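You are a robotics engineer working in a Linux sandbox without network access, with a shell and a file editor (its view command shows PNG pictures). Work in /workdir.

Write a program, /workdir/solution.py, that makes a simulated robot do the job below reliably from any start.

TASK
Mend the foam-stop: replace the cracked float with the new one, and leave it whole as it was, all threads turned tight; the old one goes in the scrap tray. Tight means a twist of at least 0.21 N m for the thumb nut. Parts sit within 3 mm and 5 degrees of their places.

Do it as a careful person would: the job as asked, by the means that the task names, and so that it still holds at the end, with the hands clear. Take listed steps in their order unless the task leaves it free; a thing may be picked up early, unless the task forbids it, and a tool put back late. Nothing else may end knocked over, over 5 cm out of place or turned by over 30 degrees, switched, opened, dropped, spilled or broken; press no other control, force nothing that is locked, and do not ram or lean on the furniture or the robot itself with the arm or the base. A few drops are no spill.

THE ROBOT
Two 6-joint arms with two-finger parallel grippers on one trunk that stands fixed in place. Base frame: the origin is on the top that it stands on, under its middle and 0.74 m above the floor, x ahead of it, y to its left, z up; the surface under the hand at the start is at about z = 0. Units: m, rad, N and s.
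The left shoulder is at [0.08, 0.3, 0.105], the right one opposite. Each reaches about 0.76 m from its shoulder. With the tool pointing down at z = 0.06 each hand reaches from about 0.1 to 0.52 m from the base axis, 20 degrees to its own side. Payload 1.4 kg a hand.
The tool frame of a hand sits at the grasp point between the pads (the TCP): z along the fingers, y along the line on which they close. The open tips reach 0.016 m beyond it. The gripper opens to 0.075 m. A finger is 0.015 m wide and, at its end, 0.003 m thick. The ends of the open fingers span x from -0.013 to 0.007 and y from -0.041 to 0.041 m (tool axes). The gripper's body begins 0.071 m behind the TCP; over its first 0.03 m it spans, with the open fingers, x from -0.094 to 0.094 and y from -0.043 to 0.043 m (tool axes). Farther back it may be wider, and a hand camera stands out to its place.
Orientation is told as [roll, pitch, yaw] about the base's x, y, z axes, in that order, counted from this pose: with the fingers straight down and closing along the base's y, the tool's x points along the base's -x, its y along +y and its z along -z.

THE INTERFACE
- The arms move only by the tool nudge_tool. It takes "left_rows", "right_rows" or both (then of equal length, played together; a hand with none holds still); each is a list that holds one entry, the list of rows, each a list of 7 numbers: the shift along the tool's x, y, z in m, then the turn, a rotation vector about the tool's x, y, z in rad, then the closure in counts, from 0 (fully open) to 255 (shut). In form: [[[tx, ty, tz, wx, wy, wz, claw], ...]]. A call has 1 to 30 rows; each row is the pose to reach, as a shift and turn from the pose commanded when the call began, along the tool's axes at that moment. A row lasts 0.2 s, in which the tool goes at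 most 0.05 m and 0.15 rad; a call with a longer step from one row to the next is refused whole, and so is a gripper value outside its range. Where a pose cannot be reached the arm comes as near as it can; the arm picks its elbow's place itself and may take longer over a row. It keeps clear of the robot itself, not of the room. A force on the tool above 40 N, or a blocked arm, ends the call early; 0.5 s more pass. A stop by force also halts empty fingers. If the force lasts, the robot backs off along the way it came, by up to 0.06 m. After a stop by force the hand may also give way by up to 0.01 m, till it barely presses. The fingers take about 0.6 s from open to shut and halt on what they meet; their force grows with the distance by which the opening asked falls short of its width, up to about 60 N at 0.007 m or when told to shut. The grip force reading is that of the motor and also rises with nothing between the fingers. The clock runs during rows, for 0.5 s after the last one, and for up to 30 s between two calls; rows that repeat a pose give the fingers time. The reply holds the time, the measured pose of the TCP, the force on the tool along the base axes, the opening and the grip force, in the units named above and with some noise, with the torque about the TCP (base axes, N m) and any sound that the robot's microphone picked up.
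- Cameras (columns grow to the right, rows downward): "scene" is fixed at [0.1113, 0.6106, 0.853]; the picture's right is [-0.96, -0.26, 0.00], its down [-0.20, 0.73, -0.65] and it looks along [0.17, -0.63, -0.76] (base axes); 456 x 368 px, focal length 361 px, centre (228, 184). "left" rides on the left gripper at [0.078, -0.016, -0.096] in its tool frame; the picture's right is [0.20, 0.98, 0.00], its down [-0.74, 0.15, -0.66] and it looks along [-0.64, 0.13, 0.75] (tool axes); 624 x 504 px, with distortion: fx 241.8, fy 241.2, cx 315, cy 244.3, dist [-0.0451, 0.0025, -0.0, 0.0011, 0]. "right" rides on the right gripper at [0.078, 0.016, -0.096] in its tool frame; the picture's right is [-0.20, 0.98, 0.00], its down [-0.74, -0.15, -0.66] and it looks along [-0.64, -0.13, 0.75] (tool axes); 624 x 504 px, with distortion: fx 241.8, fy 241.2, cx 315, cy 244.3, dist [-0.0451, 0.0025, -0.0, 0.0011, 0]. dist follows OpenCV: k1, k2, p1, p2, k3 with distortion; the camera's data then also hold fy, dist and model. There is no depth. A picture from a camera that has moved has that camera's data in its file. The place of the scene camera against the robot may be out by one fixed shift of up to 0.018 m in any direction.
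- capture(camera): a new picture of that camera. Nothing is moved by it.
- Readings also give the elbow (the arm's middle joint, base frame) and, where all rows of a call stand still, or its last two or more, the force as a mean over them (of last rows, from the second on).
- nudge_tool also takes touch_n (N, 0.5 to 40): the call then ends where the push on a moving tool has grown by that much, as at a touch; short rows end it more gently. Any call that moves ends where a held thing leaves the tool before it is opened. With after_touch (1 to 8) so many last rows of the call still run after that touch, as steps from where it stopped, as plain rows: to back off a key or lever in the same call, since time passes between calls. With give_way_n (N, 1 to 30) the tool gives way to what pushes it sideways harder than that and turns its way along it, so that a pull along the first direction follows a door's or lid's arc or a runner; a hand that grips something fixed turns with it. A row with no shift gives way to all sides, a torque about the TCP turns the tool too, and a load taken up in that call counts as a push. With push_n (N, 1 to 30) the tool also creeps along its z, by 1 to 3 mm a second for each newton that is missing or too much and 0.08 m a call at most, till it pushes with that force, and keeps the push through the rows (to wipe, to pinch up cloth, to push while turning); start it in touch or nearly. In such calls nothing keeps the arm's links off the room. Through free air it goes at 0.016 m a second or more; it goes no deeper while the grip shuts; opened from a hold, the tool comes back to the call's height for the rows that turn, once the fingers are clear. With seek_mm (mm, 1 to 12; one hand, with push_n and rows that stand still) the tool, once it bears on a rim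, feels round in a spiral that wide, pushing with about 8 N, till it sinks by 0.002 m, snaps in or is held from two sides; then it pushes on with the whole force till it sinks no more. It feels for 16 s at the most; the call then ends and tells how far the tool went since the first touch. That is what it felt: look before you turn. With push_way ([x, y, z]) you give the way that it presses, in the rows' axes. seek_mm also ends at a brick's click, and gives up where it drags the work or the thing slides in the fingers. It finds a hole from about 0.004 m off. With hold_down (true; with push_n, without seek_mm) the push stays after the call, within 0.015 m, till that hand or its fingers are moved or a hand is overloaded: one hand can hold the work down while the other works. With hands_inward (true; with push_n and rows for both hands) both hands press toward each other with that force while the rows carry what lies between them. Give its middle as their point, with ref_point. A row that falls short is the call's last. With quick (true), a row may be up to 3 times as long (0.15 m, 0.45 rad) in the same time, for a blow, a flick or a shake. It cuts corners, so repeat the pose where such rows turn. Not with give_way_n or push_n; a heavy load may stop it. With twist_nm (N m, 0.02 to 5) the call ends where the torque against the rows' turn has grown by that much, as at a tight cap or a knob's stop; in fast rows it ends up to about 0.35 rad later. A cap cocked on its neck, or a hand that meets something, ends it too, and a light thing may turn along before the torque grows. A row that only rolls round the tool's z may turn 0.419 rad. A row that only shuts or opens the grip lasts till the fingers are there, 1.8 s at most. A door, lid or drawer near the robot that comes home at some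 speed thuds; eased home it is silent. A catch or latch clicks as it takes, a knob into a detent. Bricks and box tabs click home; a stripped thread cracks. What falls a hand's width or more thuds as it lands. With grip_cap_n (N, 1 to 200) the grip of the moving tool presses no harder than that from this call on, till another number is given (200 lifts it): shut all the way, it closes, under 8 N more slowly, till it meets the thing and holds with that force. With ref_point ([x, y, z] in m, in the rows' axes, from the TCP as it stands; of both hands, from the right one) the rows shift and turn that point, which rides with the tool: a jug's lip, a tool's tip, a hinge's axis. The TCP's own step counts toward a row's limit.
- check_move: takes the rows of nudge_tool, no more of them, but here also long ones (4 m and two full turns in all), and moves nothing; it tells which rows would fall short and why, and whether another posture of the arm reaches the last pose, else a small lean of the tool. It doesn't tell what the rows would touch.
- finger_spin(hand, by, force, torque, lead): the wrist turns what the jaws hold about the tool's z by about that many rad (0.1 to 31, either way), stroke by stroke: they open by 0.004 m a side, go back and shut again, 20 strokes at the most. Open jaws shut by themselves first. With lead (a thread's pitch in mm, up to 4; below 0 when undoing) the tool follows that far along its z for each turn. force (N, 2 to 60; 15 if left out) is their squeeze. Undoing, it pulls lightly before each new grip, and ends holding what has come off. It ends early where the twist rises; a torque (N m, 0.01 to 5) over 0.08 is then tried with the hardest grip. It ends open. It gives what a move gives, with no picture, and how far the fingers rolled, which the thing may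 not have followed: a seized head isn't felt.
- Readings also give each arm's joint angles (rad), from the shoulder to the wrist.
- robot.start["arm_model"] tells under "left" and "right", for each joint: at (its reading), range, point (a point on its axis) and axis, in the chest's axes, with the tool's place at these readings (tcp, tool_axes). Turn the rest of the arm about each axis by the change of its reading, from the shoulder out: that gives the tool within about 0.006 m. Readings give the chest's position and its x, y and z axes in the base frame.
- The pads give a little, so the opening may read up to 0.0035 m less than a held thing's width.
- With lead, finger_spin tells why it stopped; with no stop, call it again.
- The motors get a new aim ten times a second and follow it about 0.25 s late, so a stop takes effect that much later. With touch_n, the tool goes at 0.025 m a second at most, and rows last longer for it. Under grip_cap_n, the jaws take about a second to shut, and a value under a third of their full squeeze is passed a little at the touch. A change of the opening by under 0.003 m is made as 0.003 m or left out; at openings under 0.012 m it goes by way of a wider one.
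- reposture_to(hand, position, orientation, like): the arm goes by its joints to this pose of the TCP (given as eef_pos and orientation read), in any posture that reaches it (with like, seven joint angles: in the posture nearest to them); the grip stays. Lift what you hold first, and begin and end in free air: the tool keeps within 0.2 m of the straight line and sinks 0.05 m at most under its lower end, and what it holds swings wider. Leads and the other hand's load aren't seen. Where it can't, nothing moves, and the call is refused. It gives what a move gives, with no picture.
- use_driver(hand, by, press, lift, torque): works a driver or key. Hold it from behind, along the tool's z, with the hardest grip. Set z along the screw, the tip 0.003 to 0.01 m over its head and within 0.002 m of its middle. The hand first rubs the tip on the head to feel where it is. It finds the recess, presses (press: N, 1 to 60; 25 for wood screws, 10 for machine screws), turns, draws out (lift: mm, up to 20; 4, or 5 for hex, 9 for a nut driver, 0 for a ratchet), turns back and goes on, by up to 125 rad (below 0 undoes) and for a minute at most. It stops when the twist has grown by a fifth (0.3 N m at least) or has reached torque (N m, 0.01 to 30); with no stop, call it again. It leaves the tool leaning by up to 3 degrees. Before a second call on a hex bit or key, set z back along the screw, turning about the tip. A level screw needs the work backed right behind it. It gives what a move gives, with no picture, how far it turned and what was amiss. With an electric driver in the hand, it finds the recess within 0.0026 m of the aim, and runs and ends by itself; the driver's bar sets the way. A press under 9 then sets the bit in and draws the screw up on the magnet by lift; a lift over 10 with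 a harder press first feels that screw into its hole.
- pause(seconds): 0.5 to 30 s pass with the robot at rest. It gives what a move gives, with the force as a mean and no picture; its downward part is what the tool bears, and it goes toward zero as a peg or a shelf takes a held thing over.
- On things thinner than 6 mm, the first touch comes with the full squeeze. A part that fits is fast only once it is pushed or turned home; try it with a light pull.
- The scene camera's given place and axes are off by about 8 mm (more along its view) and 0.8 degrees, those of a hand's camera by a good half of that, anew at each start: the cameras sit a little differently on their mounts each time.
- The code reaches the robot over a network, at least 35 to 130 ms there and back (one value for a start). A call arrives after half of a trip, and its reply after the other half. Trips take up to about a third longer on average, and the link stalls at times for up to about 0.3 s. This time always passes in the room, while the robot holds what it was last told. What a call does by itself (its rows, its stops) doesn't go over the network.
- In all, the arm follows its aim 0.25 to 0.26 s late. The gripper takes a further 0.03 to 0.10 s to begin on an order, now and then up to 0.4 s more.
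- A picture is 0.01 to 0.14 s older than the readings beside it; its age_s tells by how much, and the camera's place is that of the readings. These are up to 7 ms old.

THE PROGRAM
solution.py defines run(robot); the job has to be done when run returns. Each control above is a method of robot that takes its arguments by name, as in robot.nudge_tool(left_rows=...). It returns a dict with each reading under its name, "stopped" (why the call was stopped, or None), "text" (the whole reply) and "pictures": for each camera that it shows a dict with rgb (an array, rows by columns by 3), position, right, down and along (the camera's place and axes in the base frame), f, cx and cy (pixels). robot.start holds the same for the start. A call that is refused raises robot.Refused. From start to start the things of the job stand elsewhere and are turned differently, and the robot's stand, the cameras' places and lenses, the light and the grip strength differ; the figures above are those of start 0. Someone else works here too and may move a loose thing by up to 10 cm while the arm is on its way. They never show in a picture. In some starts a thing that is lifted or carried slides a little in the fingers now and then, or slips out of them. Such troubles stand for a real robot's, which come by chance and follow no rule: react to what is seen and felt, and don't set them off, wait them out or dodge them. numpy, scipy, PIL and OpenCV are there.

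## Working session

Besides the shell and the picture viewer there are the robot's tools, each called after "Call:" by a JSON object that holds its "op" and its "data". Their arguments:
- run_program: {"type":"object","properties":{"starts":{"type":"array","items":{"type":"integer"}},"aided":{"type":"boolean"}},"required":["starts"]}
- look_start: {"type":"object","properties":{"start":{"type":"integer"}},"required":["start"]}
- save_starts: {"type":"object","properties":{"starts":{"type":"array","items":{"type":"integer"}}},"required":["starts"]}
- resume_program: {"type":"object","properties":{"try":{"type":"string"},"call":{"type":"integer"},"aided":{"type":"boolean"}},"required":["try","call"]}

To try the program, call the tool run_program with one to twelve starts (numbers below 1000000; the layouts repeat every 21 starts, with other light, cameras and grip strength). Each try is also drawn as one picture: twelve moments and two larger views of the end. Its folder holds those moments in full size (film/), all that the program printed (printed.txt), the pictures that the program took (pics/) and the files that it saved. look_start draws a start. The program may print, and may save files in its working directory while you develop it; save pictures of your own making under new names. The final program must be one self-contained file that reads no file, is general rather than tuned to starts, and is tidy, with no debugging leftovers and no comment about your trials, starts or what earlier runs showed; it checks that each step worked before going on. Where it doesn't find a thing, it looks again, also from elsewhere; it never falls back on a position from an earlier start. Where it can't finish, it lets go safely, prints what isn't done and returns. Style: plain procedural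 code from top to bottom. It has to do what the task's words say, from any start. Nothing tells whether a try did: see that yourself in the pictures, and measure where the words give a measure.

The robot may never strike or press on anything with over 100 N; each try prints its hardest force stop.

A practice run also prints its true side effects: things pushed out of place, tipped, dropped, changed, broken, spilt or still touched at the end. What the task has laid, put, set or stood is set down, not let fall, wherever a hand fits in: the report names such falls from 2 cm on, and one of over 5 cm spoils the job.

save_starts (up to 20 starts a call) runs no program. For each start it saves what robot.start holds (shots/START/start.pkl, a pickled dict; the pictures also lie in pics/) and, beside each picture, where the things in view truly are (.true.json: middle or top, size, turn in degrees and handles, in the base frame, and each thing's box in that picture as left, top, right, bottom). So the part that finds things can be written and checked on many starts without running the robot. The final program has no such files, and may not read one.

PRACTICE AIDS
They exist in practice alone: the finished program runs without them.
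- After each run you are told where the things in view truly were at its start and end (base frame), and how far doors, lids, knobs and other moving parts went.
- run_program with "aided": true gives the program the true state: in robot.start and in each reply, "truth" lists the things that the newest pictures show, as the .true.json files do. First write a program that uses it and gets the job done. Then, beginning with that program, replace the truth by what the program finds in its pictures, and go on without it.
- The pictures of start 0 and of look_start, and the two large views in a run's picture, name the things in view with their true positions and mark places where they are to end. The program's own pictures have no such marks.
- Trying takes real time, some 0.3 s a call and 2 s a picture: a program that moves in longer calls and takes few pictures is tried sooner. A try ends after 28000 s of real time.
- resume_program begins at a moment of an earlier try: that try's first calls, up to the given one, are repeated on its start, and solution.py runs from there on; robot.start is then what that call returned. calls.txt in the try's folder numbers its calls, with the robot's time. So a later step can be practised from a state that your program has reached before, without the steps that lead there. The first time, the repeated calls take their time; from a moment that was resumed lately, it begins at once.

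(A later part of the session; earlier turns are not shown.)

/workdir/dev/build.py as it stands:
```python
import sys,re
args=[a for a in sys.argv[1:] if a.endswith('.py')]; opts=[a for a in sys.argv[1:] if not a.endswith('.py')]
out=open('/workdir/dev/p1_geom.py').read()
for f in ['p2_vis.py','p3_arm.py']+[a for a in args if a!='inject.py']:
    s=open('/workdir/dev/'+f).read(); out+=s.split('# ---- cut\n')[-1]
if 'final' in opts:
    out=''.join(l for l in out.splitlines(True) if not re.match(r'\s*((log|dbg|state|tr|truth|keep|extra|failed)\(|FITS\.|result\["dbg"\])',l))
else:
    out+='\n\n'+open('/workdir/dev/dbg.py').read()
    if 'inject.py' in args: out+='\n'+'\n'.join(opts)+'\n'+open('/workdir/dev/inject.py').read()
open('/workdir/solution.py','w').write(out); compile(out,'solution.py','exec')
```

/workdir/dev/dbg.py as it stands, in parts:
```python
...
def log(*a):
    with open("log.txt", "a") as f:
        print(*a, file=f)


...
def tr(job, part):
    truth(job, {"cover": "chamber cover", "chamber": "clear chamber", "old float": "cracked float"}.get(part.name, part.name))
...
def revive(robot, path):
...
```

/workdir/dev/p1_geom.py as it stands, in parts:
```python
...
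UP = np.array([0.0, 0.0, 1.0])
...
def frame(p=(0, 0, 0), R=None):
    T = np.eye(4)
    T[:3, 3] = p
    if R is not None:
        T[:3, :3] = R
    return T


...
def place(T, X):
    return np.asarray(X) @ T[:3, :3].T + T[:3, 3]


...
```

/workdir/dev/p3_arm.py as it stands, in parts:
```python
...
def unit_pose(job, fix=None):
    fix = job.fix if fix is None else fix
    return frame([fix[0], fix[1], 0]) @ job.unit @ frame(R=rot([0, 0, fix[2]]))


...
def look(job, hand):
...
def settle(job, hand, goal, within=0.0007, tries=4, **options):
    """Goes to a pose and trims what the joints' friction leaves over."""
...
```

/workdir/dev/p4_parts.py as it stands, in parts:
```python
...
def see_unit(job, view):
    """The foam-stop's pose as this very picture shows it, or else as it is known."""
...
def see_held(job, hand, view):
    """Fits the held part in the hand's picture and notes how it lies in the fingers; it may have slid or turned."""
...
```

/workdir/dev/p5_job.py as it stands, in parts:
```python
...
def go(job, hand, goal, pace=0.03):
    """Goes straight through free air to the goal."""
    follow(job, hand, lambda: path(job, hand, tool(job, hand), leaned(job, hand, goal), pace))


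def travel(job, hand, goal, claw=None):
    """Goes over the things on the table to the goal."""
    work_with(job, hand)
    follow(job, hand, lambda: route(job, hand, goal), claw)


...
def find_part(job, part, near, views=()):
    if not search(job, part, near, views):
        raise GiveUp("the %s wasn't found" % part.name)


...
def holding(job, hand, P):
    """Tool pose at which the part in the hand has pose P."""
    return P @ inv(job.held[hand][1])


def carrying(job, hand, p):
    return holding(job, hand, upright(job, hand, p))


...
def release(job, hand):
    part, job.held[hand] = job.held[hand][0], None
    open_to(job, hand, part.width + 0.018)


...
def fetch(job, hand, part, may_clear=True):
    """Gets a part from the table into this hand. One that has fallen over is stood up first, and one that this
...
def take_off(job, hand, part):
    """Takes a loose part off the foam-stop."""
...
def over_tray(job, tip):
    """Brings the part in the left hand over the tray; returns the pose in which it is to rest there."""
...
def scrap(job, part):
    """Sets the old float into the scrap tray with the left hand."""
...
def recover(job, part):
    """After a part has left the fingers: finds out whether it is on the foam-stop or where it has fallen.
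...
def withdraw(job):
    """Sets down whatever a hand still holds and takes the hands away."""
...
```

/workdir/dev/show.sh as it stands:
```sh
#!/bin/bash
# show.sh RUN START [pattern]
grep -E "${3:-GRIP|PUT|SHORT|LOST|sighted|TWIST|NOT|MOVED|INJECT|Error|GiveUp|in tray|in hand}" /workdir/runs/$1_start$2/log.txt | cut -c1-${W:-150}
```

Call:
{"op": "run_program", "data": {"starts": [30,31,32,33,34,35,36,37], "aided": true}}

```text
start 30: the program ran to its end; ended at 581 s after 366 calls; force stops 0; side effects: none; picture: runs/034_start30/film.png
truly, at the start (base frame, m): new float middle [0.219, -0.28, 0.02], turned -73.0 degrees; clear chamber middle [0.295, -0.152, 0.087], turned -90.0 degrees; chamber cover middle [0.295, -0.152, 0.136], turned -90.0 degrees; thumb nut middle [0.295, -0.152, 0.158], turned -90.0 degrees; cracked float middle [0.295, -0.152, 0.07], turned -90.0 degrees; scrap tray top [0.338, 0.245, 0.004], turned -70.0 degrees; scrap tray middle [0.338, 0.245, 0.015], turned -70.0 degrees; cup of pale blue paint middle [0.155, 0.128, 0.045], turned -78.0 degrees; leaflet middle [0.564, -0.004, 0.133], turned -90.0 degrees
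truly, at the end (base frame, m): new float middle [0.295, -0.151, 0.07], turned -20.0 degrees; clear chamber middle [0.295, -0.152, 0.087], turned 63.0 degrees; chamber cover middle [0.295, -0.152, 0.136], turned -161.0 degrees; thumb nut middle [0.295, -0.152, 0.158], turned -11.0 degrees; cracked float middle [0.339, 0.249, 0.024], turned -35.0 degrees; scrap tray top [0.338, 0.245, 0.004], turned -70.0 degrees; scrap tray middle [0.338, 0.245, 0.015], turned -70.0 degrees; cup of pale blue paint middle [0.155, 0.128, 0.045], turned -78.0 degrees; leaflet middle [0.564, -0.004, 0.133], turned -90.0 degrees
The new float is in, the thumb nut is tight and the old float is in the scrap tray.

start 31: the program ran to its end; ended at 513 s after 304 calls; force stops 0; side effects: fob float old was dropped, not set down; picture: runs/034_start31/film.png
truly, at the start (base frame, m): new float middle [0.307, -0.311, 0.02], turned 169.0 degrees; clear chamber middle [0.245, -0.152, 0.087], turned -90.0 degrees; chamber cover middle [0.245, -0.152, 0.136], turned -90.0 degrees; thumb nut middle [0.245, -0.152, 0.158], turned -90.0 degrees; cracked float middle [0.245, -0.152, 0.07], turned -90.0 degrees; scrap tray top [0.36, 0.306, 0.004], turned -54.0 degrees; scrap tray middle [0.36, 0.306, 0.015], turned -54.0 degrees; leaflet middle [0.53, -0.052, 0.133], turned -94.0 degrees; cup of pale blue paint middle [0.105, 0.128, 0.045], turned -78.0 degrees
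truly, at the end (base frame, m): new float middle [0.245, -0.152, 0.07], turned -150.0 degrees; clear chamber middle [0.246, -0.152, 0.087], turned -93.0 degrees; chamber cover middle [0.245, -0.152, 0.136], turned 154.0 degrees; thumb nut middle [0.245, -0.152, 0.158], turned -82.0 degrees; cracked float middle [0.342, 0.287, 0.024], turned -24.0 degrees; scrap tray top [0.36, 0.306, 0.004], turned -54.0 degrees; scrap tray middle [0.36, 0.306, 0.015], turned -54.0 degrees; cup of pale blue paint middle [0.105, 0.128, 0.045], turned -78.0 degrees; leaflet middle [0.53, -0.052, 0.133], turned -94.0 degrees
The new float is in, the thumb nut is tight and the old float is in the scrap tray.

start 32: the program ran to its end; ended at 453 s after 277 calls; force stops 0; side effects: none; picture: runs/034_start32/film.png
truly, at the start (base frame, m): new float middle [0.259, -0.266, 0.02], turned 111.0 degrees; clear chamber middle [0.295, -0.152, 0.087], turned -90.0 degrees; chamber cover middle [0.295, -0.152, 0.136], turned -90.0 degrees; thumb nut middle [0.295, -0.152, 0.158], turned -90.0 degrees; cracked float middle [0.295, -0.152, 0.07], turned -90.0 degrees; scrap tray top [0.385, 0.231, 0.004], turned -109.0 degrees; scrap tray middle [0.385, 0.231, 0.015], turned -109.0 degrees; cup of pale blue paint middle [0.155, 0.128, 0.045], turned -78.0 degrees; leaflet middle [0.614, -0.012, 0.133], turned -92.0 degrees
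truly, at the end (base frame, m): clear chamber middle [0.353, -0.359, 0.045], turned -135.0 degrees; chamber cover middle [0.261, -0.428, 0.012], turned -156.0 degrees; thumb nut middle [0.387, -0.246, 0.016], turned 82.0 degrees; cracked float middle [0.386, 0.231, 0.024], turned -30.0 degrees; scrap tray top [0.385, 0.231, 0.004], turned -109.0 degrees; scrap tray middle [0.385, 0.231, 0.015], turned -109.0 degrees; cup of pale blue paint middle [0.155, 0.128, 0.045], turned -78.0 degrees
Stopped: the new float doesn't come off.
Not done: refit the new float, refit the chamber, refit the cover, fasten the thumb nut.

start 33: the program ran to its end; ended at 450 s after 246 calls; force stops 0; side effects: none; picture: runs/034_start33/film.png
truly, at the start (base frame, m): new float middle [0.183, -0.192, 0.02], turned 146.0 degrees; clear chamber middle [0.295, -0.152, 0.087], turned -90.0 degrees; chamber cover middle [0.295, -0.152, 0.136], turned -90.0 degrees; thumb nut middle [0.295, -0.152, 0.158], turned -90.0 degrees; cracked float middle [0.295, -0.152, 0.07], turned -90.0 degrees; scrap tray top [0.366, 0.28, 0.004], turned -82.0 degrees; scrap tray middle [0.366, 0.28, 0.015], turned -82.0 degrees; leaflet middle [0.54, -0.194, 0.133], turned -94.0 degrees; cup of pale blue paint middle [0.155, 0.128, 0.045], turned -78.0 degrees
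truly, at the end (base frame, m): new float middle [0.294, -0.151, 0.07], turned 167.0 degrees; clear chamber middle [0.136, -0.303, 0.026], turned -155.0 degrees; chamber cover middle [0.266, -0.419, 0.012], turned -152.0 degrees; thumb nut middle [0.191, -0.498, 0.01], turned -122.0 degrees; cracked float middle [0.369, 0.284, 0.021], turned 87.0 degrees; scrap tray top [0.366, 0.28, 0.004], turned -82.0 degrees; scrap tray middle [0.366, 0.28, 0.015], turned -82.0 degrees; cup of pale blue paint middle [0.155, 0.128, 0.045], turned -78.0 degrees; leaflet middle [0.54, -0.194, 0.133], turned -94.0 degrees
Stopped: the chamber is where no hand can take it.
Not done: refit the chamber, refit the cover, fasten the thumb nut.

start 34: the program ran to its end; ended at 484 s after 290 calls; force stops 0; side effects: none; picture: runs/034_start34/film.png
truly, at the start (base frame, m): new float middle [0.19, -0.186, 0.02], turned 128.0 degrees; clear chamber middle [0.295, -0.152, 0.087], turned -90.0 degrees; chamber cover middle [0.295, -0.152, 0.136], turned -90.0 degrees; thumb nut middle [0.295, -0.152, 0.158], turned -90.0 degrees; cracked float middle [0.295, -0.152, 0.07], turned -90.0 degrees; scrap tray top [0.353, 0.297, 0.004], turned -88.0 degrees; scrap tray middle [0.353, 0.297, 0.015], turned -88.0 degrees; leaflet middle [0.486, -0.24, 0.133], turned -101.0 degrees; cup of pale blue paint middle [0.155, 0.128, 0.045], turned -78.0 degrees
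truly, at the end (base frame, m): new float middle [0.295, -0.151, 0.07], turned 148.0 degrees; clear chamber middle [0.295, -0.152, 0.087], turned -89.0 degrees; chamber cover middle [0.295, -0.151, 0.136], turned -87.0 degrees; thumb nut middle [0.295, -0.152, 0.158], turned -82.0 degrees; cracked float middle [0.359, 0.298, 0.024], turned -28.0 degrees; scrap tray top [0.353, 0.297, 0.004], turned -88.0 degrees; scrap tray middle [0.353, 0.297, 0.015], turned -88.0 degrees; cup of pale blue paint middle [0.155, 0.128, 0.045], turned -78.0 degrees; leaflet middle [0.486, -0.24, 0.133], turned -101.0 degrees
The new float is in, the thumb nut is tight and the old float is in the scrap tray.

start 35: the program ran to its end; ended at 541 s after 328 calls; force stops 0; side effects: none; picture: runs/034_start35/film.png
truly, at the start (base frame, m): new float middle [0.35, -0.215, 0.02], turned -96.0 degrees; clear chamber middle [0.295, -0.102, 0.087], turned -90.0 degrees; chamber cover middle [0.295, -0.102, 0.136], turned -90.0 degrees; thumb nut middle [0.295, -0.102, 0.158], turned -90.0 degrees; cracked float middle [0.295, -0.102, 0.07], turned -90.0 degrees; scrap tray top [0.36, 0.342, 0.004], turned -60.0 degrees; scrap tray middle [0.36, 0.342, 0.015], turned -60.0 degrees; cup of pale blue paint middle [0.155, 0.178, 0.045], turned -78.0 degrees; leaflet middle [0.612, -0.028, 0.133], turned -90.0 degrees
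truly, at the end (base frame, m): new float middle [0.294, -0.102, 0.07], turned -125.0 degrees; clear chamber middle [0.296, -0.102, 0.087], turned -91.0 degrees; chamber cover middle [0.296, -0.102, 0.136], turned -115.0 degrees; thumb nut middle [0.295, -0.102, 0.158], turned -128.0 degrees; cracked float middle [0.369, 0.344, 0.024], turned -23.0 degrees; scrap tray top [0.36, 0.342, 0.004], turned -60.0 degrees; scrap tray middle [0.36, 0.342, 0.015], turned -60.0 degrees; cup of pale blue paint middle [0.155, 0.178, 0.045], turned -78.0 degrees
The new float is in, the thumb nut is tight and the old float is in the scrap tray.

start 36: the program ran to its end; ended at 642 s after 392 calls; force stops 0; side effects: none; picture: runs/034_start36/film.png
truly, at the start (base frame, m): new float middle [0.331, -0.439, 0.02], turned 148.0 degrees; clear chamber middle [0.295, -0.152, 0.087], turned -90.0 degrees; chamber cover middle [0.295, -0.152, 0.136], turned -90.0 degrees; thumb nut middle [0.295, -0.152, 0.158], turned -90.0 degrees; cracked float middle [0.295, -0.152, 0.07], turned -90.0 degrees; scrap tray top [0.461, 0.326, 0.004], turned -86.0 degrees; scrap tray middle [0.461, 0.326, 0.015], turned -86.0 degrees; leaflet middle [0.544, -0.193, 0.133], turned -77.0 degrees; cup of pale blue paint middle [0.155, 0.128, 0.045], turned -78.0 degrees
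truly, at the end (base frame, m): new float middle [0.295, -0.152, 0.07], turned -155.0 degrees; clear chamber middle [0.295, -0.152, 0.087], turned 17.0 degrees; cracked float middle [0.464, 0.328, 0.024], turned -20.0 degrees; scrap tray top [0.461, 0.326, 0.004], turned -86.0 degrees; scrap tray middle [0.461, 0.326, 0.015], turned -86.0 degrees; cup of pale blue paint middle [0.155, 0.128, 0.045], turned -78.0 degrees; leaflet middle [0.587, -0.189, 0.133], turned -83.0 degrees
The new float is in, the thumb nut is tight and the old float is in the scrap tray.

start 37: the program ran to its end; ended at 493 s after 306 calls; force stops 0; side effects: none; picture: runs/034_start37/film.png
truly, at the start (base frame, m): new float middle [0.189, -0.253, 0.02], turned -115.0 degrees; clear chamber middle [0.245, -0.152, 0.087], turned -90.0 degrees; chamber cover middle [0.245, -0.152, 0.136], turned -90.0 degrees; thumb nut middle [0.245, -0.152, 0.158], turned -90.0 degrees; cracked float middle [0.245, -0.152, 0.07], turned -90.0 degrees; scrap tray top [0.423, 0.302, 0.004], turned -96.0 degrees; scrap tray middle [0.423, 0.302, 0.015], turned -96.0 degrees; leaflet middle [0.426, -0.248, 0.133], turned -93.0 degrees; cup of pale blue paint middle [0.105, 0.128, 0.045], turned -78.0 degrees
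truly, at the end (base frame, m): new float middle [0.246, -0.152, 0.07], turned -66.0 degrees; clear chamber middle [0.245, -0.151, 0.087], turned -66.0 degrees; chamber cover middle [0.244, -0.152, 0.136], turned -49.0 degrees; thumb nut middle [0.245, -0.152, 0.158], turned -73.0 degrees; cracked float middle [0.429, 0.304, 0.024], turned -21.0 degrees; scrap tray top [0.423, 0.302, 0.004], turned -96.0 degrees; scrap tray middle [0.423, 0.302, 0.015], turned -96.0 degrees; leaflet middle [0.426, -0.248, 0.133], turned -93.0 degrees; cup of pale blue paint middle [0.105, 0.128, 0.045], turned -78.0 degrees
The new float is in, the thumb nut is tight and the old float is in the scrap tray.
```

```bash
cd /workdir/dev; for s in 30 31 32 33 34 35 36 37; do echo "== $s"; W=170 ./show.sh 034 $s 'INJECT|LOST|NOT |TWIST|uneven [0-9]|MOVED|SHORT|MAKE' ; done
```

```text
== 30
INJECT PLAN {np.str_('chamber'): 0.346190022243116}
t=146 LOST thumb nut right [ 321.29 -326.74   64.03] tilt 3.6 y_z -3.6 open 0.009 grip 0.0 F [-0.2, 0.3, -1.4] M [0.02, 0.0, 0.03] stopped in row 16 (right hand): the hel
INJECT DROP chamber [ 341.22 -214.45  169.28]
t=292 LOST chamber right [ 323.97 -186.74  270.81] tilt 24.9 y_z 0.2 open 0.0 grip 0.1 F [-0.2, -0.2, 0.6] M [-0.01, -0.05, -0.03] None
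INJECT SLIDE chamber 0.012643938928538058
INJECT SLIDE cover 0.005618455852226491
     uneven 0.0
TWIST 0.3689160204776313 turns 5.83542266390084
== 31
INJECT PLAN {np.str_('old float'): 0.2197359623845796}
INJECT DROP old float [344.97 287.9  140.45]
t=248 LOST old float left [322.48 309.65 141.52] tilt 44.7 y_z 0.1 open 0.0 grip 0.1 F [0.2, -1.4, -0.1] M [0.01, -0.01, -0.02] None
     uneven 0.0
TWIST 0.3999502111533203 turns 6.109106633482508
== 32
INJECT PLAN {np.str_('new float'): 0.950378796177922}
t=161 LOST thumb nut right [ 329.58 -228.2   170.92] tilt 2.2 y_z -1.5 open 0.0152 grip 0.1 F [0.9, 1.2, 1.1] M [0.0, 0.0, -0.03] stopped in row 8 (right hand): the held 
INJECT DROP new float [ 291.48 -139.77  204.94]
t=278 LOST new float right [ 287.18 -189.78  227.79] tilt 30.0 y_z -0.1 open 0.0051 grip 0.1 F [0.0, -0.7, 0.3] M [0.0, 0.01, -0.02] None
NOT SEATED
t=419 SHORT of [ 295.33 -151.52  195.  ] right [ 298.87 -157.09  178.19] tilt 27.5 y_z -1.9 open 0.0581 grip 0.0 F [-0.2, -1.1, -0.4] M [0.01, -0.01, 0.01] None
INJECT SLIDE new float 0.007646583928334834
INJECT SLIDE new float 0.011477141314493977
== 33
INJECT PLAN {np.str_('cover'): 0.5636356200473369}
INJECT SLIDE chamber 0.012575441158445635
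t=205 LOST chamber right [ 295.24 -309.93  122.1 ] tilt 25.7 y_z 0.1 open 0.0397 grip 0.0 F [0.6, 0.0, 0.6] M [-0.02, 0.01, 0.0] stopped in row 18 (right hand): the held 
t=292 SHORT of [ 21.52  27.64 210.  ] right [ 26.49  -9.22 209.61] tilt 15.5 y_z -0.1 open 0.0748 grip 0.0 F [-0.3, 0.2, 0.0] M [-0.02, -0.02, 0.04] None
t=292 SHORT of [ 21.52  27.64 210.  ] right [ 26.49  -9.22 209.61] tilt 15.5 y_z -0.1 open 0.0748 grip 0.0 F [-0.2, 0.2, -0.5] M [0.03, 0.0, -0.01] None
t=293 SHORT of [ 21.52  27.64 210.  ] right [ 26.39  -9.21 209.61] tilt 15.5 y_z -0.1 open 0.0748 grip 0.0 F [0.7, -0.6, 0.4] M [0.0, -0.03, 0.03] None
INJECT SLIDE old float 0.011789094211863535
t=365 LOST old float left [375.67 184.19 163.85] tilt 45.1 y_z 0.4 open 0.0116 grip 0.0 F [1.3, -0.6, 0.5] M [-0.01, 0.04, -0.03] stopped in row 21 (left hand): the held 
== 34
INJECT PLAN {np.str_('chamber'): 0.956991516681765}
INJECT DROP chamber [ 294.28 -147.71  100.91]
t=300 LOST chamber right [ 295.9  -152.2   179.74] tilt 25.5 y_z 0.3 open 0.0 grip 41.8 F [0.3, 0.3, -0.7] M [0.0, -0.03, -0.04] None
     uneven 0.0
TWIST 0.4403938822229614 turns 6.019650268720387
== 35
INJECT PLAN {np.str_('new float'): 0.6385598349294052}
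INJECT DROP new float [ 316.62 -125.75  197.53]
t=280 LOST new float right [ 292.15 -108.37  228.66] tilt 29.8 y_z -0.2 open 0.0008 grip 0.1 F [-0.2, 0.5, 0.5] M [0.02, -0.01, 0.04] None
     uneven 0.0
TWIST 0.36987623286425386 turns 6.235243312622392
== 36
INJECT PLAN {np.str_('chamber'): 0.531284223379675}
INJECT SLIDE new float 0.011206546247890192
INJECT DROP chamber [ 314.06 -179.59  192.  ]
t=307 LOST chamber right [ 300.65 -160.28  272.08] tilt 24.8 y_z 0.3 open 0.0 grip 0.2 F [-0.7, 0.2, -1.3] M [0.02, 0.03, -0.01] None
t=395 MOVED leaflet [0.544, -0.193, 0.133] [0.57, -0.189, 0.133]
t=412 MOVED leaflet [0.57, -0.189, 0.133] [0.587, -0.189, 0.133]
     uneven 0.0
INJECT SLIDE thumb nut 0.005861007469091942
TWIST 0.3893875249913075 turns 6.118829901924495
== 37
INJECT PLAN {np.str_('cover'): 0.4069667522232967}
     uneven 0.0
TWIST 0.4076823735055741 turns 6.1248914615970165
```

```bash
cd /workdir/dev; grep -n -A32 "t=365 LOST old" ../runs/034_start33/log.txt | cut -c1-170; echo; grep -A60 "INJECT DROP new" ../runs/034_start32/log.txt | grep -v "^  fit.*\[\]" | cut -c1-170
```

```text
131:t=365 LOST old float left [375.67 184.19 163.85] tilt 45.1 y_z 0.4 open 0.0116 grip 0.0 F [1.3, -0.6, 0.5] M [-0.01, 0.04, -0.03] stopped in row 21 (left hand): the h
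132-     TEXT ['heard: thud', 'stopped in row 21 (left hand): the held thing left the tool; the commanded pose is now the measured one']
133-KEPT recover_old_float t 365.1
134-  fit 50 tray [(0.76, 156)]
135-  in tray 0 1384.855192265357
136-  fit 51 old float [(0.77, 50)]
137-  sighted old float [342.75  88.     0.  ] [80.62 90.  ] 0.33
138-     TRUE cracked float [0.349, 0.084, 0.017] yaw -12.0 tilt 90
139-  fit 52 old float [(0.8, 45)]
140-  sighted old float [345.25  86.1    0.  ] [77.77 90.  ] 0.32
141-     TRUE cracked float [0.349, 0.084, 0.017] yaw -12.0 tilt 90
142-KEPT scrap_old_float t 375.6
143-  fit 53 tray [(0.78, 160)]
144-  in tray 0 1376.5221520569758
145-  fit 54 old float [(0.86, 49)]
146-  sighted old float [345.09  86.51   0.  ] [78.95 90.  ] 0.32
147-     TRUE cracked float [0.349, 0.084, 0.017] yaw -12.0 tilt 90
148-  fit 55 old float [(0.81, 47)]
149-  sighted old float [344.88  86.49   0.  ] [79.2 90. ] 0.32
150-     TRUE cracked float [0.349, 0.084, 0.017] yaw -12.0 tilt 90
151-     check [345.98  92.26  21.42] [-0.03 -0.17 -0.98] 6 every row is in reach
152-t=383 GRIP left old float cost 6.8 z [-0.03 -0.17 -0.98] at [345.98  92.26  21.42] after None
153-  fit 56 old float [(0.87, 88)]
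154-  sighted old float [346.58  84.85   0.  ] [78.01 90.  ] 0.17
155-     TRUE cracked float [0.349, 0.084, 0.017] yaw -12.0 tilt 90
156-t=389 feel 21.4 left [348.7   89.43  22.79] tilt 10.3 y_z -0.1 open 0.0586 grip 0.1 F [0.4, 0.3, 0.1] M [-0.01, -0.01, -0.01] None
157-t=392 shut on old float left [348.19  91.52  19.83] tilt 10.0 y_z -0.1 open 0.0319 grip 23.2 F [-0.3, -1.1, 0.1] M [-0.01, -0.02, 0.03] None
158-  fit 57 tray [(0.65, 109)]
159-     TRUE scrap tray [0.366, 0.28, 0.015] yaw -82.0 tilt 0
160-t=402 feel 19.8 left [357.73 281.65  22.87] tilt 10.2 y_z 0.1 open 0.0319 grip 23.0 F [0.3, -0.2, 0.6] M [0.01, 0.03, 0.03] stopped in row 7 (left hand): the force on
161-  fit 58 tray [(0.77, 157)]
162-  in tray 1546 1353.7291096065892
163-KEPT refit_new_float t 407.1

INJECT DROP new float [ 291.48 -139.77  204.94]
t=278 LOST new float right [ 287.18 -189.78  227.79] tilt 30.0 y_z -0.1 open 0.0051 grip 0.1 F [0.0, -0.7, 0.3] M [0.0, 0.01, -0.02] None
     TEXT []
KEPT recover_new_float t 278.2
  fit 44 unit [(0.87, 239)]
  fit 45 seated new float [(0.03, 2)]
     seated new float [-0.1   0.12 -2.  ]
     TRUE new float [0.08, -0.348, 0.017] yaw 19.0 tilt 90
  fit 46 unit [(0.88, 214)]
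  fit 47 seated new float [(0.04, 3)]
     seated new float [-0.01  0.12  2.41]
     TRUE new float [0.08, -0.348, 0.017] yaw 19.0 tilt 90
  fit 48 new float [(0.0, 0)]
  fit 49 new float [(0.0, 0)]
  fit 50 new float [(0.0, 0)]
  fit 51 new float [(0.0, 0)]
  fit 52 new float [(0.67, 18)]
  fit 53 new float [(0.0, 0)]
  fit 54 new float [(0.0, 0)]
  fit 55 new float [(0.0, 0)]
  fit 56 new float [(0.0, 0)]
  fit 57 new float [(0.0, 0)]
  fit 58 new float [(0.0, 0)]
  fit 59 new float [(0.38, 18)]
  fit 60 new float [(0.0, 0)]
  fit 61 new float [(0.0, 0)]
  fit 62 new float [(0.0, 0)]
  fit 63 new float [(0.0, 0)]
  fit 64 new float [(0.0, 0)]
  fit 65 new float [(0.0, 0)]
  fit 66 new float [(0.0, 0)]
  fit 67 new float [(0.0, 0)]
KEPT refit_new_float t 383.6
  fit 68 unit [(0.74, 184)]
  fit 69 seated new float [(0.06, 5)]
     seated new float [-0.04  0.01 -1.82]
     TRUE new float [0.08, -0.348, 0.017] yaw 19.0 tilt 90
  fit 70 unit [(0.71, 168)]
  fit 71 seated new float [(0.05, 3)]
     seated new float [ 0.08  0.12 -3.97]
     TRUE new float [0.08, -0.348, 0.017] yaw 19.0 tilt 90
NOT SEATED
  fit 72 unit [(0.79, 152)]
t=416 shut on new float right [ 294.13 -150.36   88.55] tilt 30.8 y_z 0.7 open 0.0059 grip 56.2 F [-5.0, -2.0, 8.8] M [-0.14, -0.12, 0.12] None
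t=419 SHORT of [ 295.33 -151.52  195.  ] right [ 298.87 -157.09  178.19] tilt 27.5 y_z -1.9 open 0.0581 grip 0.0 F [-0.2, -1.1, -0.4] M [0.01, -0.01, 0.01] None
     TEXT []
  fit 73 unit [(0.79, 147)]
INJECT SLIDE new float 0.007646583928334834
t=431 shut on new float right [ 293.66 -151.64   97.51] tilt 30.9 y_z 0.3 open 0.0059 grip 23.2 F [0.3, 0.4, 0.2] M [-0.25, -0.02, -0.04] None
  fit 74 unit [(0.81, 150)]
INJECT SLIDE new float 0.011477141314493977
t=446 shut on new float right [ 297.14 -149.74  102.8 ] tilt 32.2 y_z 0.4 open 0.0059 grip 22.8 F [0.8, 0.7, -0.3] M [-0.11, -0.02, -0.14] None
Traceback (most recent call last):
  File "solution.py", line 1794, in run
    do(job, part)
    ~~^^^^^^^^^^^
  File "solution.py", line 1694, in refit
    remove(job, part)
    ~~~~~~^^^^^^^^^^^
  File "solution.py", line 1639, in remove
    take_off(job, "right", part)
```

```bash
cd /workdir/dev; grep -A110 "INJECT DROP chamber" ../runs/034_start36/log.txt | grep -v "^  fit.*\[\]" | grep -v "check \[" | cut -c1-170
```

```text
INJECT DROP chamber [ 314.06 -179.59  192.  ]
t=307 LOST chamber right [ 300.65 -160.28  272.08] tilt 24.8 y_z 0.3 open 0.0 grip 0.2 F [-0.7, 0.2, -1.3] M [0.02, 0.03, -0.01] None
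     TEXT []
KEPT recover_chamber t 307.3
  fit 42 unit [(0.77, 209)]
  fit 43 seated chamber [(0.21, 15)]
     seated chamber [ 0.28 -0.09  5.14]
     TRUE clear chamber [0.306, -0.287, 0.027] yaw 92.0 tilt 90
  fit 44 unit [(0.84, 207)]
  fit 45 seated chamber [(0.31, 22)]
     seated chamber [ 0.14 -0.1   1.54]
     TRUE clear chamber [0.306, -0.287, 0.027] yaw 92.0 tilt 90
  fit 46 chamber [(0.95, 70)]
  sighted chamber [ 305.7  -287.84    0.  ] [ 0.73 90.  ] 0.33
     TRUE clear chamber [0.306, -0.287, 0.027] yaw 92.0 tilt 90
  fit 47 chamber [(0.86, 64)]
  sighted chamber [ 305.71 -288.18    0.  ] [ 0.84 90.  ] 0.33
     TRUE clear chamber [0.306, -0.287, 0.027] yaw 92.0 tilt 90
KEPT refit_chamber t 321.3
t=321 GRIP right chamber cost 9.6 z [ 0.42  0.01 -0.91] at [ 318.6  -287.99   31.03] after 1.5707963267948966
  fit 48 chamber [(0.79, 52)]
  sighted chamber [ 304.96 -287.      0.  ] [ 1.18 90.  ] 0.17
     TRUE clear chamber [0.306, -0.287, 0.027] yaw 92.0 tilt 90
t=331 feel 31.0 right [ 319.77 -285.95   31.98] tilt 25.5 y_z -0.2 open 0.0747 grip 0.1 F [-0.3, 1.0, 1.0] M [-0.03, 0.0, 0.01] None
t=334 shut on chamber right [ 316.28 -286.72   29.32] tilt 24.5 y_z 0.1 open 0.0522 grip 22.2 F [0.5, 1.3, 0.8] M [0.0, -0.03, -0.01] None
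t=334 PUT chamber [ 351.37 -253.85    0.  ] z [-0.07  0.41 -0.91]
     bare [ 351.37 -253.85    0.  ] 0.22364217252396165 0.9685407 0.0 0.40151626
t=342 feel 25.3 right [ 349.54 -241.56   33.79] tilt 24.6 y_z 0.1 open 0.0522 grip 22.4 F [-0.3, -0.1, -0.2] M [0.01, 0.01, 0.0] stopped in row 7 (right hand): the force 
t=344 feel 25.3 right [ 348.21 -241.36   33.72] tilt 24.8 y_z 0.4 open 0.0522 grip 22.1 F [0.0, 0.0, -0.2] M [0.0, 0.02, 0.01] stopped in row 2 (right hand): the force on
  fit 49 chamber [(0.35, 26)]
  fit 50 chamber [(0.64, 49)]
  sighted chamber [ 441.33 -238.66    0.  ] [95.86 90.  ] 0.38
     TRUE clear chamber [0.433, -0.238, 0.026] yaw 9.0 tilt 90
  fit 51 chamber [(0.78, 59)]
  sighted chamber [ 437.81 -239.1     0.  ] [96.1 90. ] 0.33
     TRUE clear chamber [0.433, -0.238, 0.026] yaw 9.0 tilt 90
t=355 GRIP right chamber cost 4.8 z [-0.07  0.69 -0.72] at [ 439.77 -257.47   30.1 ] after -0.0
  fit 52 chamber [(0.78, 61)]
  fit 53 chamber [(0.78, 59)]
  sighted chamber [ 437.64 -239.05    0.  ] [95.36 90.  ] 0.33
     TRUE clear chamber [0.433, -0.238, 0.026] yaw 9.0 tilt 90
  fit 54 chamber [(0.79, 60)]
  sighted chamber [ 437.76 -238.81    0.  ] [95.98 90.  ] 0.33
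     TRUE clear chamber [0.433, -0.238, 0.026] yaw 9.0 tilt 90
t=383 feel 30.1 right [ 434.95 -257.14   56.46] tilt 44.3 y_z 1.3 open 0.0751 grip 0.0 F [-0.3, 1.1, -0.3] M [0.02, 0.01, -0.03] stopped in row 3 (right hand): the force 
t=383 GRIP right chamber cost 4.9 z [ 0.07 -0.69 -0.72] at [ 435.84 -220.43   30.1 ] after 0.0
t=395 MOVED leaflet [0.544, -0.193, 0.133] [0.57, -0.189, 0.133]
  fit 55 chamber [(0.83, 60)]
  sighted chamber [ 434.4  -239.71    0.  ] [98.68 90.  ] 0.21
     TRUE clear chamber [0.436, -0.237, 0.027] yaw 9.0 tilt 90
t=400 feel 30.1 right [ 432.83 -220.83   44.01] tilt 44.1 y_z 0.5 open 0.0751 grip 0.1 F [-0.4, 0.2, -0.6] M [-0.02, -0.06, 0.03] stopped in row 5 (right hand): the force
t=401 feel 30.1 right [ 433.52 -219.92   33.44] tilt 43.3 y_z -0.7 open 0.0751 grip 0.0 F [0.4, 0.6, -0.1] M [0.01, -0.01, 0.03] None
t=402 feel 30.1 right [ 432.16 -221.41   30.6 ] tilt 43.6 y_z -0.3 open 0.0751 grip 0.1 F [-1.4, -1.2, 0.1] M [0.05, 0.02, 0.01] None
t=404 shut on chamber right [ 431.46 -221.49   27.99] tilt 44.1 y_z 0.5 open 0.0514 grip 22.7 F [2.5, 1.9, 0.6] M [0.03, 0.01, -0.01] None
t=404 PUT chamber [ 351.37 -253.85    0.  ] z [ 0.71  0.12 -0.7 ]
t=412 MOVED leaflet [0.57, -0.189, 0.133] [0.587, -0.189, 0.133]
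     bare [ 351.37 -253.85    0.  ] 0.6837060702875399 0.9408541 0.0 0.34913996
t=412 PUT chamber [ 393.16 -335.02    0.  ] z [ 0.72 -0.07 -0.7 ]
     bare [ 393.16 -335.02    0.  ] 0.6932907348242812 0.94198227 0.0 0.49547854
t=415 PUT chamber [ 394.54 -282.47    0.  ] z [ 0.72  0.04 -0.7 ]
     bare [ 394.54 -282.47    0.  ] 0.6996805111821086 0.8847478 0.0 0.49823362
t=417 PUT chamber [ 383.59 -386.7     0.  ] z [ 0.7  -0.18 -0.7 ]
t=423 feel 59.5 right [ 385.51 -388.09   63.57] tilt 47.2 y_z 0.0 open 0.0514 grip 22.1 F [-2.0, 0.8, 1.0] M [-0.02, 0.06, -0.03] None
  fit 56 chamber [(0.66, 45)]
  sighted chamber [ 390.06 -388.29    0.  ] [0. 0.] 0.17
     TRUE clear chamber [0.39, -0.386, 0.045] yaw -48.0 tilt 0
t=425 GRIP right chamber cost 0.1 z [ 0.41 -0.11 -0.91] at [ 388.02 -387.74   79.53] after None
  fit 57 chamber [(1.0, 66)]
  sighted chamber [ 388.16 -387.56    0.  ] [0. 0.] 0.21
     TRUE clear chamber [0.39, -0.386, 0.045] yaw -48.0 tilt 0
t=433 feel 79.5 right [ 386.82 -386.9    80.24] tilt 25.2 y_z -0.0 open 0.0747 grip 0.1 F [1.1, -0.2, 0.3] M [0.02, 0.02, -0.02] None
t=436 shut on chamber right [ 386.24 -386.02   78.08] tilt 24.8 y_z 0.0 open 0.0518 grip 22.0 F [-0.2, -1.4, 0.2] M [-0.01, 0.02, 0.05] None
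  fit 58 unit [(0.8, 167)]
  fit 59 held chamber [(0.62, 38)]
     in hand [ 1.2  -0.54 -0.79  0.14 -0.43  0.  ] 0.62 38
     TRUE clear chamber [0.294, -0.152, 0.146] yaw 0.0 tilt 1
     off [ 0.54  0.28 -0.99] None
     off [0.8  0.35 1.48] None
     off [-0.77 -1.05 -0.98] None
     off [-0.06  0.49  1.08] None
t=450 feel 118.8 right [ 293.03 -149.97  119.67] tilt 24.7 y_z 0.2 open 0.0518 grip 22.4 F [0.3, -0.1, -0.3] M [-0.03, 0.02, -0.04] None
  fit 60 unit [(0.85, 188)]
  fit 61 seated chamber [(0.84, 59)]
     seated chamber [0.2  0.12 1.16]
     TRUE clear chamber [0.295, -0.152, 0.087] yaw -1.0 tilt 0
     uneven False
KEPT refit_cover t 454.0
t=454 GRIP right cover cost 0.1 z [ 0.26 -0.04 -0.97] at [ 291.66 -337.12   21.33] after None
  fit 62 cover [(0.85, 104)]
  sighted cover [ 292.66 -341.73    0.  ] [0. 0.] 0.18
     TRUE chamber cover [0.295, -0.341, 0.012] yaw -131.0 tilt 0
t=461 feel 21.3 right [ 291.53 -341.45   19.85] tilt 14.9 y_z 0.0 open 0.0747 grip 0.0 F [0.5, -0.2, 0.0] M [-0.03, 0.01, 0.05] None
t=465 shut on cover right [ 290.2  -341.56   20.66] tilt 14.5 y_z 0.3 open 0.0555 grip 21.7 F [-0.3, -0.2, 0.8] M [0.0, -0.03, -0.02] None
  fit 63 unit [(0.77, 148)]
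  fit 64 held cover [(0.51, 52)]
```

```bash
cd /workdir/runs; python3 - <<'E'
import glob,re
tot=0
for d in sorted(glob.glob('0*_start*')):
    try: L=open(d+'/log.txt').read().splitlines()
    except: continue
    if int(d[:3])<15: continue
    for i,l in enumerate(L):
        if ' LOST ' in l and 'held' in l and not any('INJECT DROP' in x for x in L[max(0,i-2):i]):
            m=re.match(r't=(\d+) LOST (.*) (left|right) (\[.*?\])',l)
            name={'cover':'chamber cover','chamber':'clear chamber','old float':'cracked float'}.get(m[2],m[2])
            t=next((x for x in L[i:] if 'TRUE '+name in x),'')
            print(d,m[1],m[2],m[4],'->',t.strip()[5+len(name):])
E
ls | sed 's/_start.*//' | uniq -c | tr '\n' ' '
```

```text
      1 002       3 003       1 004       1 005       1 006       1 007       1 008       1 009       1 010       2 011       2 012      12 013       2 014       1 015      12 016       1 017       1 018       1 019       4 020       4 021       6 022       1 023       8 024       1 025       1 026       1 027       1 028       1 029       6 030       1 031       8 032       1 033       8 034 Traceback (most recent call last):
  File "<stdin>", line 10, in <module>
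TypeError: 'NoneType' object is not subscriptable
```

```bash
cd /workdir/runs; cat > ../dev/slips.py <<'E'
import glob,re,sys
for d in sorted(glob.glob('/workdir/runs/0*_start*')):
    try: L=open(d+'/log.txt').read().splitlines()
    except: continue
    d=d.split('/')[-1]
    if int(d[:3])<int(sys.argv[1]): continue
    for i,l in enumerate(L):
        m=re.match(r't=(\d+) LOST (.*) (left|right) (\[.*?\])',l)
        if m and not any('INJECT DROP' in x for x in L[max(0,i-2):i]):
            name={'cover':'chamber cover','chamber':'clear chamber','old float':'cracked float'}.get(m[2],m[2])
            t=next((x for x in L[i:] if 'TRUE '+name in x),'')
            print(d,m[1],m[2],m[4],'->',t.strip()[5+len(name):])
E
python3 ../dev/slips.py 12
```

```text
020_start11 264 old float [378.9  135.14 144.93] ->  [0.417, -0.247, 0.017] yaw -109.0 tilt 90
021_start16 172 cover [ 231.34 -468.22   52.46] ->  [0.238, -0.425, 0.012] yaw -168.0 tilt 0
022_start6 288 chamber [ 279.51 -130.03  253.9 ] ->  [0.358, -0.413, 0.027] yaw -59.0 tilt 90
024_start10 207 chamber [ 242.25 -153.36  186.91] ->  [0.245, -0.152, 0.087] yaw -85.0 tilt 0
024_start10 374 cover [ 294.09 -320.29   60.07] ->  [0.288, -0.335, 0.012] yaw -155.0 tilt 0
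024_start10 504 thumb nut [ 252.91 -471.23   61.14] ->  [0.191, -0.461, 0.01] yaw -16.0 tilt 180
024_start13 384 thumb nut [ 238.18 -485.02   66.01] ->  [0.135, -0.522, 0.01] yaw 49.0 tilt 180
024_start5 362 cover [ 320.83 -319.16   59.58] ->  [0.317, -0.372, 0.012] yaw -149.0 tilt 0
030_start15 169 cover [ 290.29 -348.48   62.78] ->  [0.297, -0.334, 0.012] yaw -144.0 tilt 0
032_start28 432 chamber [ 308.21 -296.89  119.4 ] ->  [0.299, -0.325, 0.045] yaw 95.0 tilt 0
032_start28 517 thumb nut [ 324.86 -241.41  131.28] ->  [0.331, -0.267, 0.01] yaw -107.0 tilt 0
034_start30 146 thumb nut [ 321.29 -326.74   64.03] ->  [0.332, -0.301, 0.01] yaw -3.0 tilt 0
034_start32 161 thumb nut [ 329.58 -228.2   170.92] ->  [0.387, -0.246, 0.016] yaw 82.0 tilt 90
034_start33 205 chamber [ 295.24 -309.93  122.1 ] ->  [0.136, -0.303, 0.026] yaw -155.0 tilt 90
034_start33 365 old float [375.67 184.19 163.85] ->  [0.349, 0.084, 0.017] yaw -12.0 tilt 90
```

```bash
cd /workdir/dev; grep -A8 "INJECT DROP" ../runs/034_start35/log.txt | cut -c1-150; cat > r1.py <<'E'
# ---- cut
AGAIN = False
FALL = 0.07


def run(robot):
    job = revive(robot, "/workdir/runs/021_start0/scrap_old_float.pkl")
    nut, cover, chamber, old, new = job.parts
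    take_off(job, "left", old)
    P = over_tray(job, 0.0)
    go(job, "left", frame(FALL * UP) @ holding(job, "left", P))
    release(job, "left")
    job.reply = robot.pause(seconds=2)
    tr(job, old)
    if AGAIN:
        find_part(job, old, P[:3, 3] * [1, 1, 0])
        fetch(job, "left", old)
        scrap(job, old)
    for do, part in [(refit, new), (refit, chamber), (refit, cover), (fasten, nut)]:
        do(job, part)
    withdraw(job)
E
python3 build.py p4_parts.py p5_job.py r1.py
```

```text
INJECT DROP new float [ 316.62 -125.75  197.53]
t=280 LOST new float right [ 292.15 -108.37  228.66] tilt 29.8 y_z -0.2 open 0.0008 grip 0.1 F [-0.2, 0.5, 0.5] M [0.02, -0.01, 0.04] None
     TEXT []
KEPT recover_new_float t 279.6
  fit 37 unit [(0.86, 225)]
  fit 38 seated new float [(0.05, 4)]
     seated new float [-0.1  -0.17 -7.92]
     TRUE new float [0.419, -0.28, 0.02] yaw 122.0 tilt 180
  fit 39 unit [(0.84, 210)]
```

Call:
{"op": "resume_program", "data": {"try": "021_start0", "call": 122, "aided": true}}

```text
start 0: the program ran to its end; ended at 468 s after 165 calls; force stops 0; side effects: none; picture: runs/035_start0/film.png
truly, at the start (base frame, m): new float middle [0.405, -0.279, 0.02], turned 111.0 degrees; clear chamber middle [0.295, -0.152, 0.087], turned -90.0 degrees; chamber cover middle [0.295, -0.152, 0.136], turned -90.0 degrees; thumb nut middle [0.295, -0.152, 0.158], turned -90.0 degrees; cracked float middle [0.295, -0.152, 0.07], turned -90.0 degrees; scrap tray top [0.457, 0.327, 0.004], turned -115.0 degrees; scrap tray middle [0.457, 0.327, 0.015], turned -115.0 degrees; cup of pale blue paint middle [0.155, 0.128, 0.045], turned -78.0 degrees; leaflet middle [0.575, -0.016, 0.133], turned -103.0 degrees
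truly, at the end (base frame, m): new float middle [0.294, -0.152, 0.07], turned 152.0 degrees; clear chamber middle [0.296, -0.152, 0.087], turned -91.0 degrees; chamber cover middle [0.295, -0.152, 0.136], turned -89.0 degrees; thumb nut middle [0.295, -0.152, 0.158], turned -73.0 degrees; cracked float middle [0.451, 0.33, 0.024], turned -22.0 degrees; scrap tray top [0.457, 0.327, 0.004], turned -115.0 degrees; scrap tray middle [0.457, 0.327, 0.015], turned -115.0 degrees; cup of pale blue paint middle [0.155, 0.128, 0.045], turned -78.0 degrees; leaflet middle [0.575, -0.016, 0.133], turned -103.0 degrees
```

```bash
cd /workdir/dev; cat > r1.py <<'E'
# ---- cut
AGAIN = True
FALL = 0.135


def run(robot):
    job = revive(robot, "/workdir/runs/021_start0/scrap_old_float.pkl")
    nut, cover, chamber, old, new = job.parts
    take_off(job, "left", old)
    P = over_tray(job, 0.0)
    go(job, "left", frame(FALL * UP) @ holding(job, "left", P))
    release(job, "left")
    job.reply = robot.pause(seconds=2)
    tr(job, old)
    if AGAIN:
        find_part(job, old, P[:3, 3] * [1, 1, 0])
        fetch(job, "left", old)
        scrap(job, old)
    fetch(job, "right", new)
    travel(job, "right", carrying(job, "right", place(unit_pose(job), 0.19 * UP)))
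    view = look(job, "right")
    U = see_unit(job, view)
    see_held(job, "right", view)
    settle(job, "right", carrying(job, "right", place(U, 0.175 * UP)))
    release(job, "right")
    job.reply = robot.pause(seconds=2)
    tr(job, new)
    job.fell = U[:3, 3]
    recover(job, new)
    for do, part in [(refit, new), (refit, chamber), (refit, cover), (fasten, nut)]:
        do(job, part)
    withdraw(job)
E
python3 build.py p4_parts.py p5_job.py r1.py
```

```text
(no output)
```

Call:
{"op": "resume_program", "data": {"try": "021_start0", "call": 122, "aided": true}}

```text
start 0: the program crashed; ended at 321 s after 60 calls; force stops 0; side effects: fob float old was dropped, not set down; picture: runs/036_start0/film.png
truly, at the start (base frame, m): new float middle [0.405, -0.279, 0.02], turned 111.0 degrees; clear chamber middle [0.295, -0.152, 0.087], turned -90.0 degrees; chamber cover middle [0.295, -0.152, 0.136], turned -90.0 degrees; thumb nut middle [0.295, -0.152, 0.158], turned -90.0 degrees; cracked float middle [0.295, -0.152, 0.07], turned -90.0 degrees; scrap tray top [0.457, 0.327, 0.004], turned -115.0 degrees; scrap tray middle [0.457, 0.327, 0.015], turned -115.0 degrees; cup of pale blue paint middle [0.155, 0.128, 0.045], turned -78.0 degrees; leaflet middle [0.575, -0.016, 0.133], turned -103.0 degrees
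truly, at the end (base frame, m): new float middle [0.405, -0.279, 0.02], turned 111.0 degrees; clear chamber middle [0.367, -0.38, 0.045], turned -138.0 degrees; chamber cover middle [0.268, -0.416, 0.012], turned -153.0 degrees; thumb nut middle [0.192, -0.494, 0.01], turned -119.0 degrees; cracked float middle [0.453, 0.332, 0.024], turned -23.0 degrees; scrap tray top [0.457, 0.327, 0.004], turned -115.0 degrees; scrap tray middle [0.457, 0.327, 0.015], turned -115.0 degrees; cup of pale blue paint middle [0.155, 0.128, 0.045], turned -78.0 degrees; leaflet middle [0.575, -0.016, 0.133], turned -103.0 degrees
Traceback (most recent call last):
  File "solution.py", line 1825, in run
    find_part(job, old, P[:3, 3] * [1, 1, 0])
    ~~~~~~~~~^^^^^^^^^^^^^^^^^^^^^^^^^^^^^^^^
  File "solution.py", line 1233, in find_part
    raise GiveUp("the %s wasn't found" % part.name)
<run_path>.GiveUp: the old float wasn't found
```

```bash
cd /workdir/dev; head -30 ../runs/036_start0/log.txt | cut -c1-150; ls ../runs/036_start0 ../runs/036_start0/pics | head -60
```

```text
  fit 1 unit [(0.7, 188)]
t=214 shut on old float left [ 291.22 -148.33   80.87] tilt 44.6 y_z 0.2 open 0.0322 grip 22.0 F [-0.2, 0.5, -0.6] M [-0.03, 0.0, 0.0] None
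t=220 feel 206.5 left [ 291.74 -148.08  204.59] tilt 44.9 y_z 0.0 open 0.0322 grip 22.6 F [-0.4, 0.3, -0.8] M [-0.03, 0.0, 0.01] None
     TRUE cracked float [0.294, -0.151, 0.194] yaw -90.0 tilt 0
  fit 2 tray [(0.68, 142)]
     TRUE cracked float [0.453, 0.332, 0.024] yaw -23.0 tilt 0
  fit 3 old float [(0.3, 17)]
  fit 4 old float [(0.41, 20)]
  fit 5 old float [(0.37, 13)]
  fit 6 old float []
  fit 7 old float [(0.4, 31)]
  fit 8 old float [(0.22, 17)]
  fit 9 old float []
  fit 10 old float [(0.26, 9)]
  fit 11 old float [(0.2, 15)]
  fit 12 old float []
  fit 13 old float [(0.26, 12)]
  fit 14 old float [(0.4, 14)]
  fit 15 old float [(0.4, 12)]
  fit 16 old float []
  fit 17 old float [(0.48, 12)]
  fit 18 old float [(0.3, 10)]
  fit 19 old float [(0.31, 17)]
  fit 20 old float []
  fit 21 old float [(0.08, 7)]
  fit 22 old float [(0.02, 1)]
../runs/036_start0:
calls.txt
d001_unit.jpg
d002_tray.jpg
d003_old_float.jpg
d004_old_float.jpg
d005_old_float.jpg
d006_old_float.jpg
d007_old_float.jpg
d008_old_float.jpg
d009_old_float.jpg
d010_old_float.jpg
d011_old_float.jpg
d012_old_float.jpg
d013_old_float.jpg
d014_old_float.jpg
d015_old_float.jpg
d016_old_float.jpg
d017_old_float.jpg
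d018_old_float.jpg
d019_old_float.jpg
d020_old_float.jpg
d021_old_float.jpg
d022_old_float.jpg
film
film.png
log.txt
pics
printed.txt
solution.py

../runs/036_start0/pics:
150_right.json
150_right.png
154_left.json
154_left.png
165_left.json
165_left.png
170_left.json
170_left.png
172_left.json
172_left.png
175_left.json
175_left.png
177_left.json
177_left.png
179_left.json
179_left.png
181_left.json
181_left.png
184_left.json
184_left.png
186_left.json
186_left.png
188_left.json
188_left.png
192_right.json
192_right.png
195_left.json
195_left.png
```

```bash
cd /workdir/runs/036_start0; python3 -c "
import cv2,numpy as np
ims=[cv2.resize(cv2.imread('d00%d_old_float.jpg'%k),(624,504)) for k in (3,4,5,7)]
cv2.imwrite('/tmp/a.png',np.vstack([np.hstack(ims[:2]),np.hstack(ims[2:])]))"
```

```text
(no output)
```

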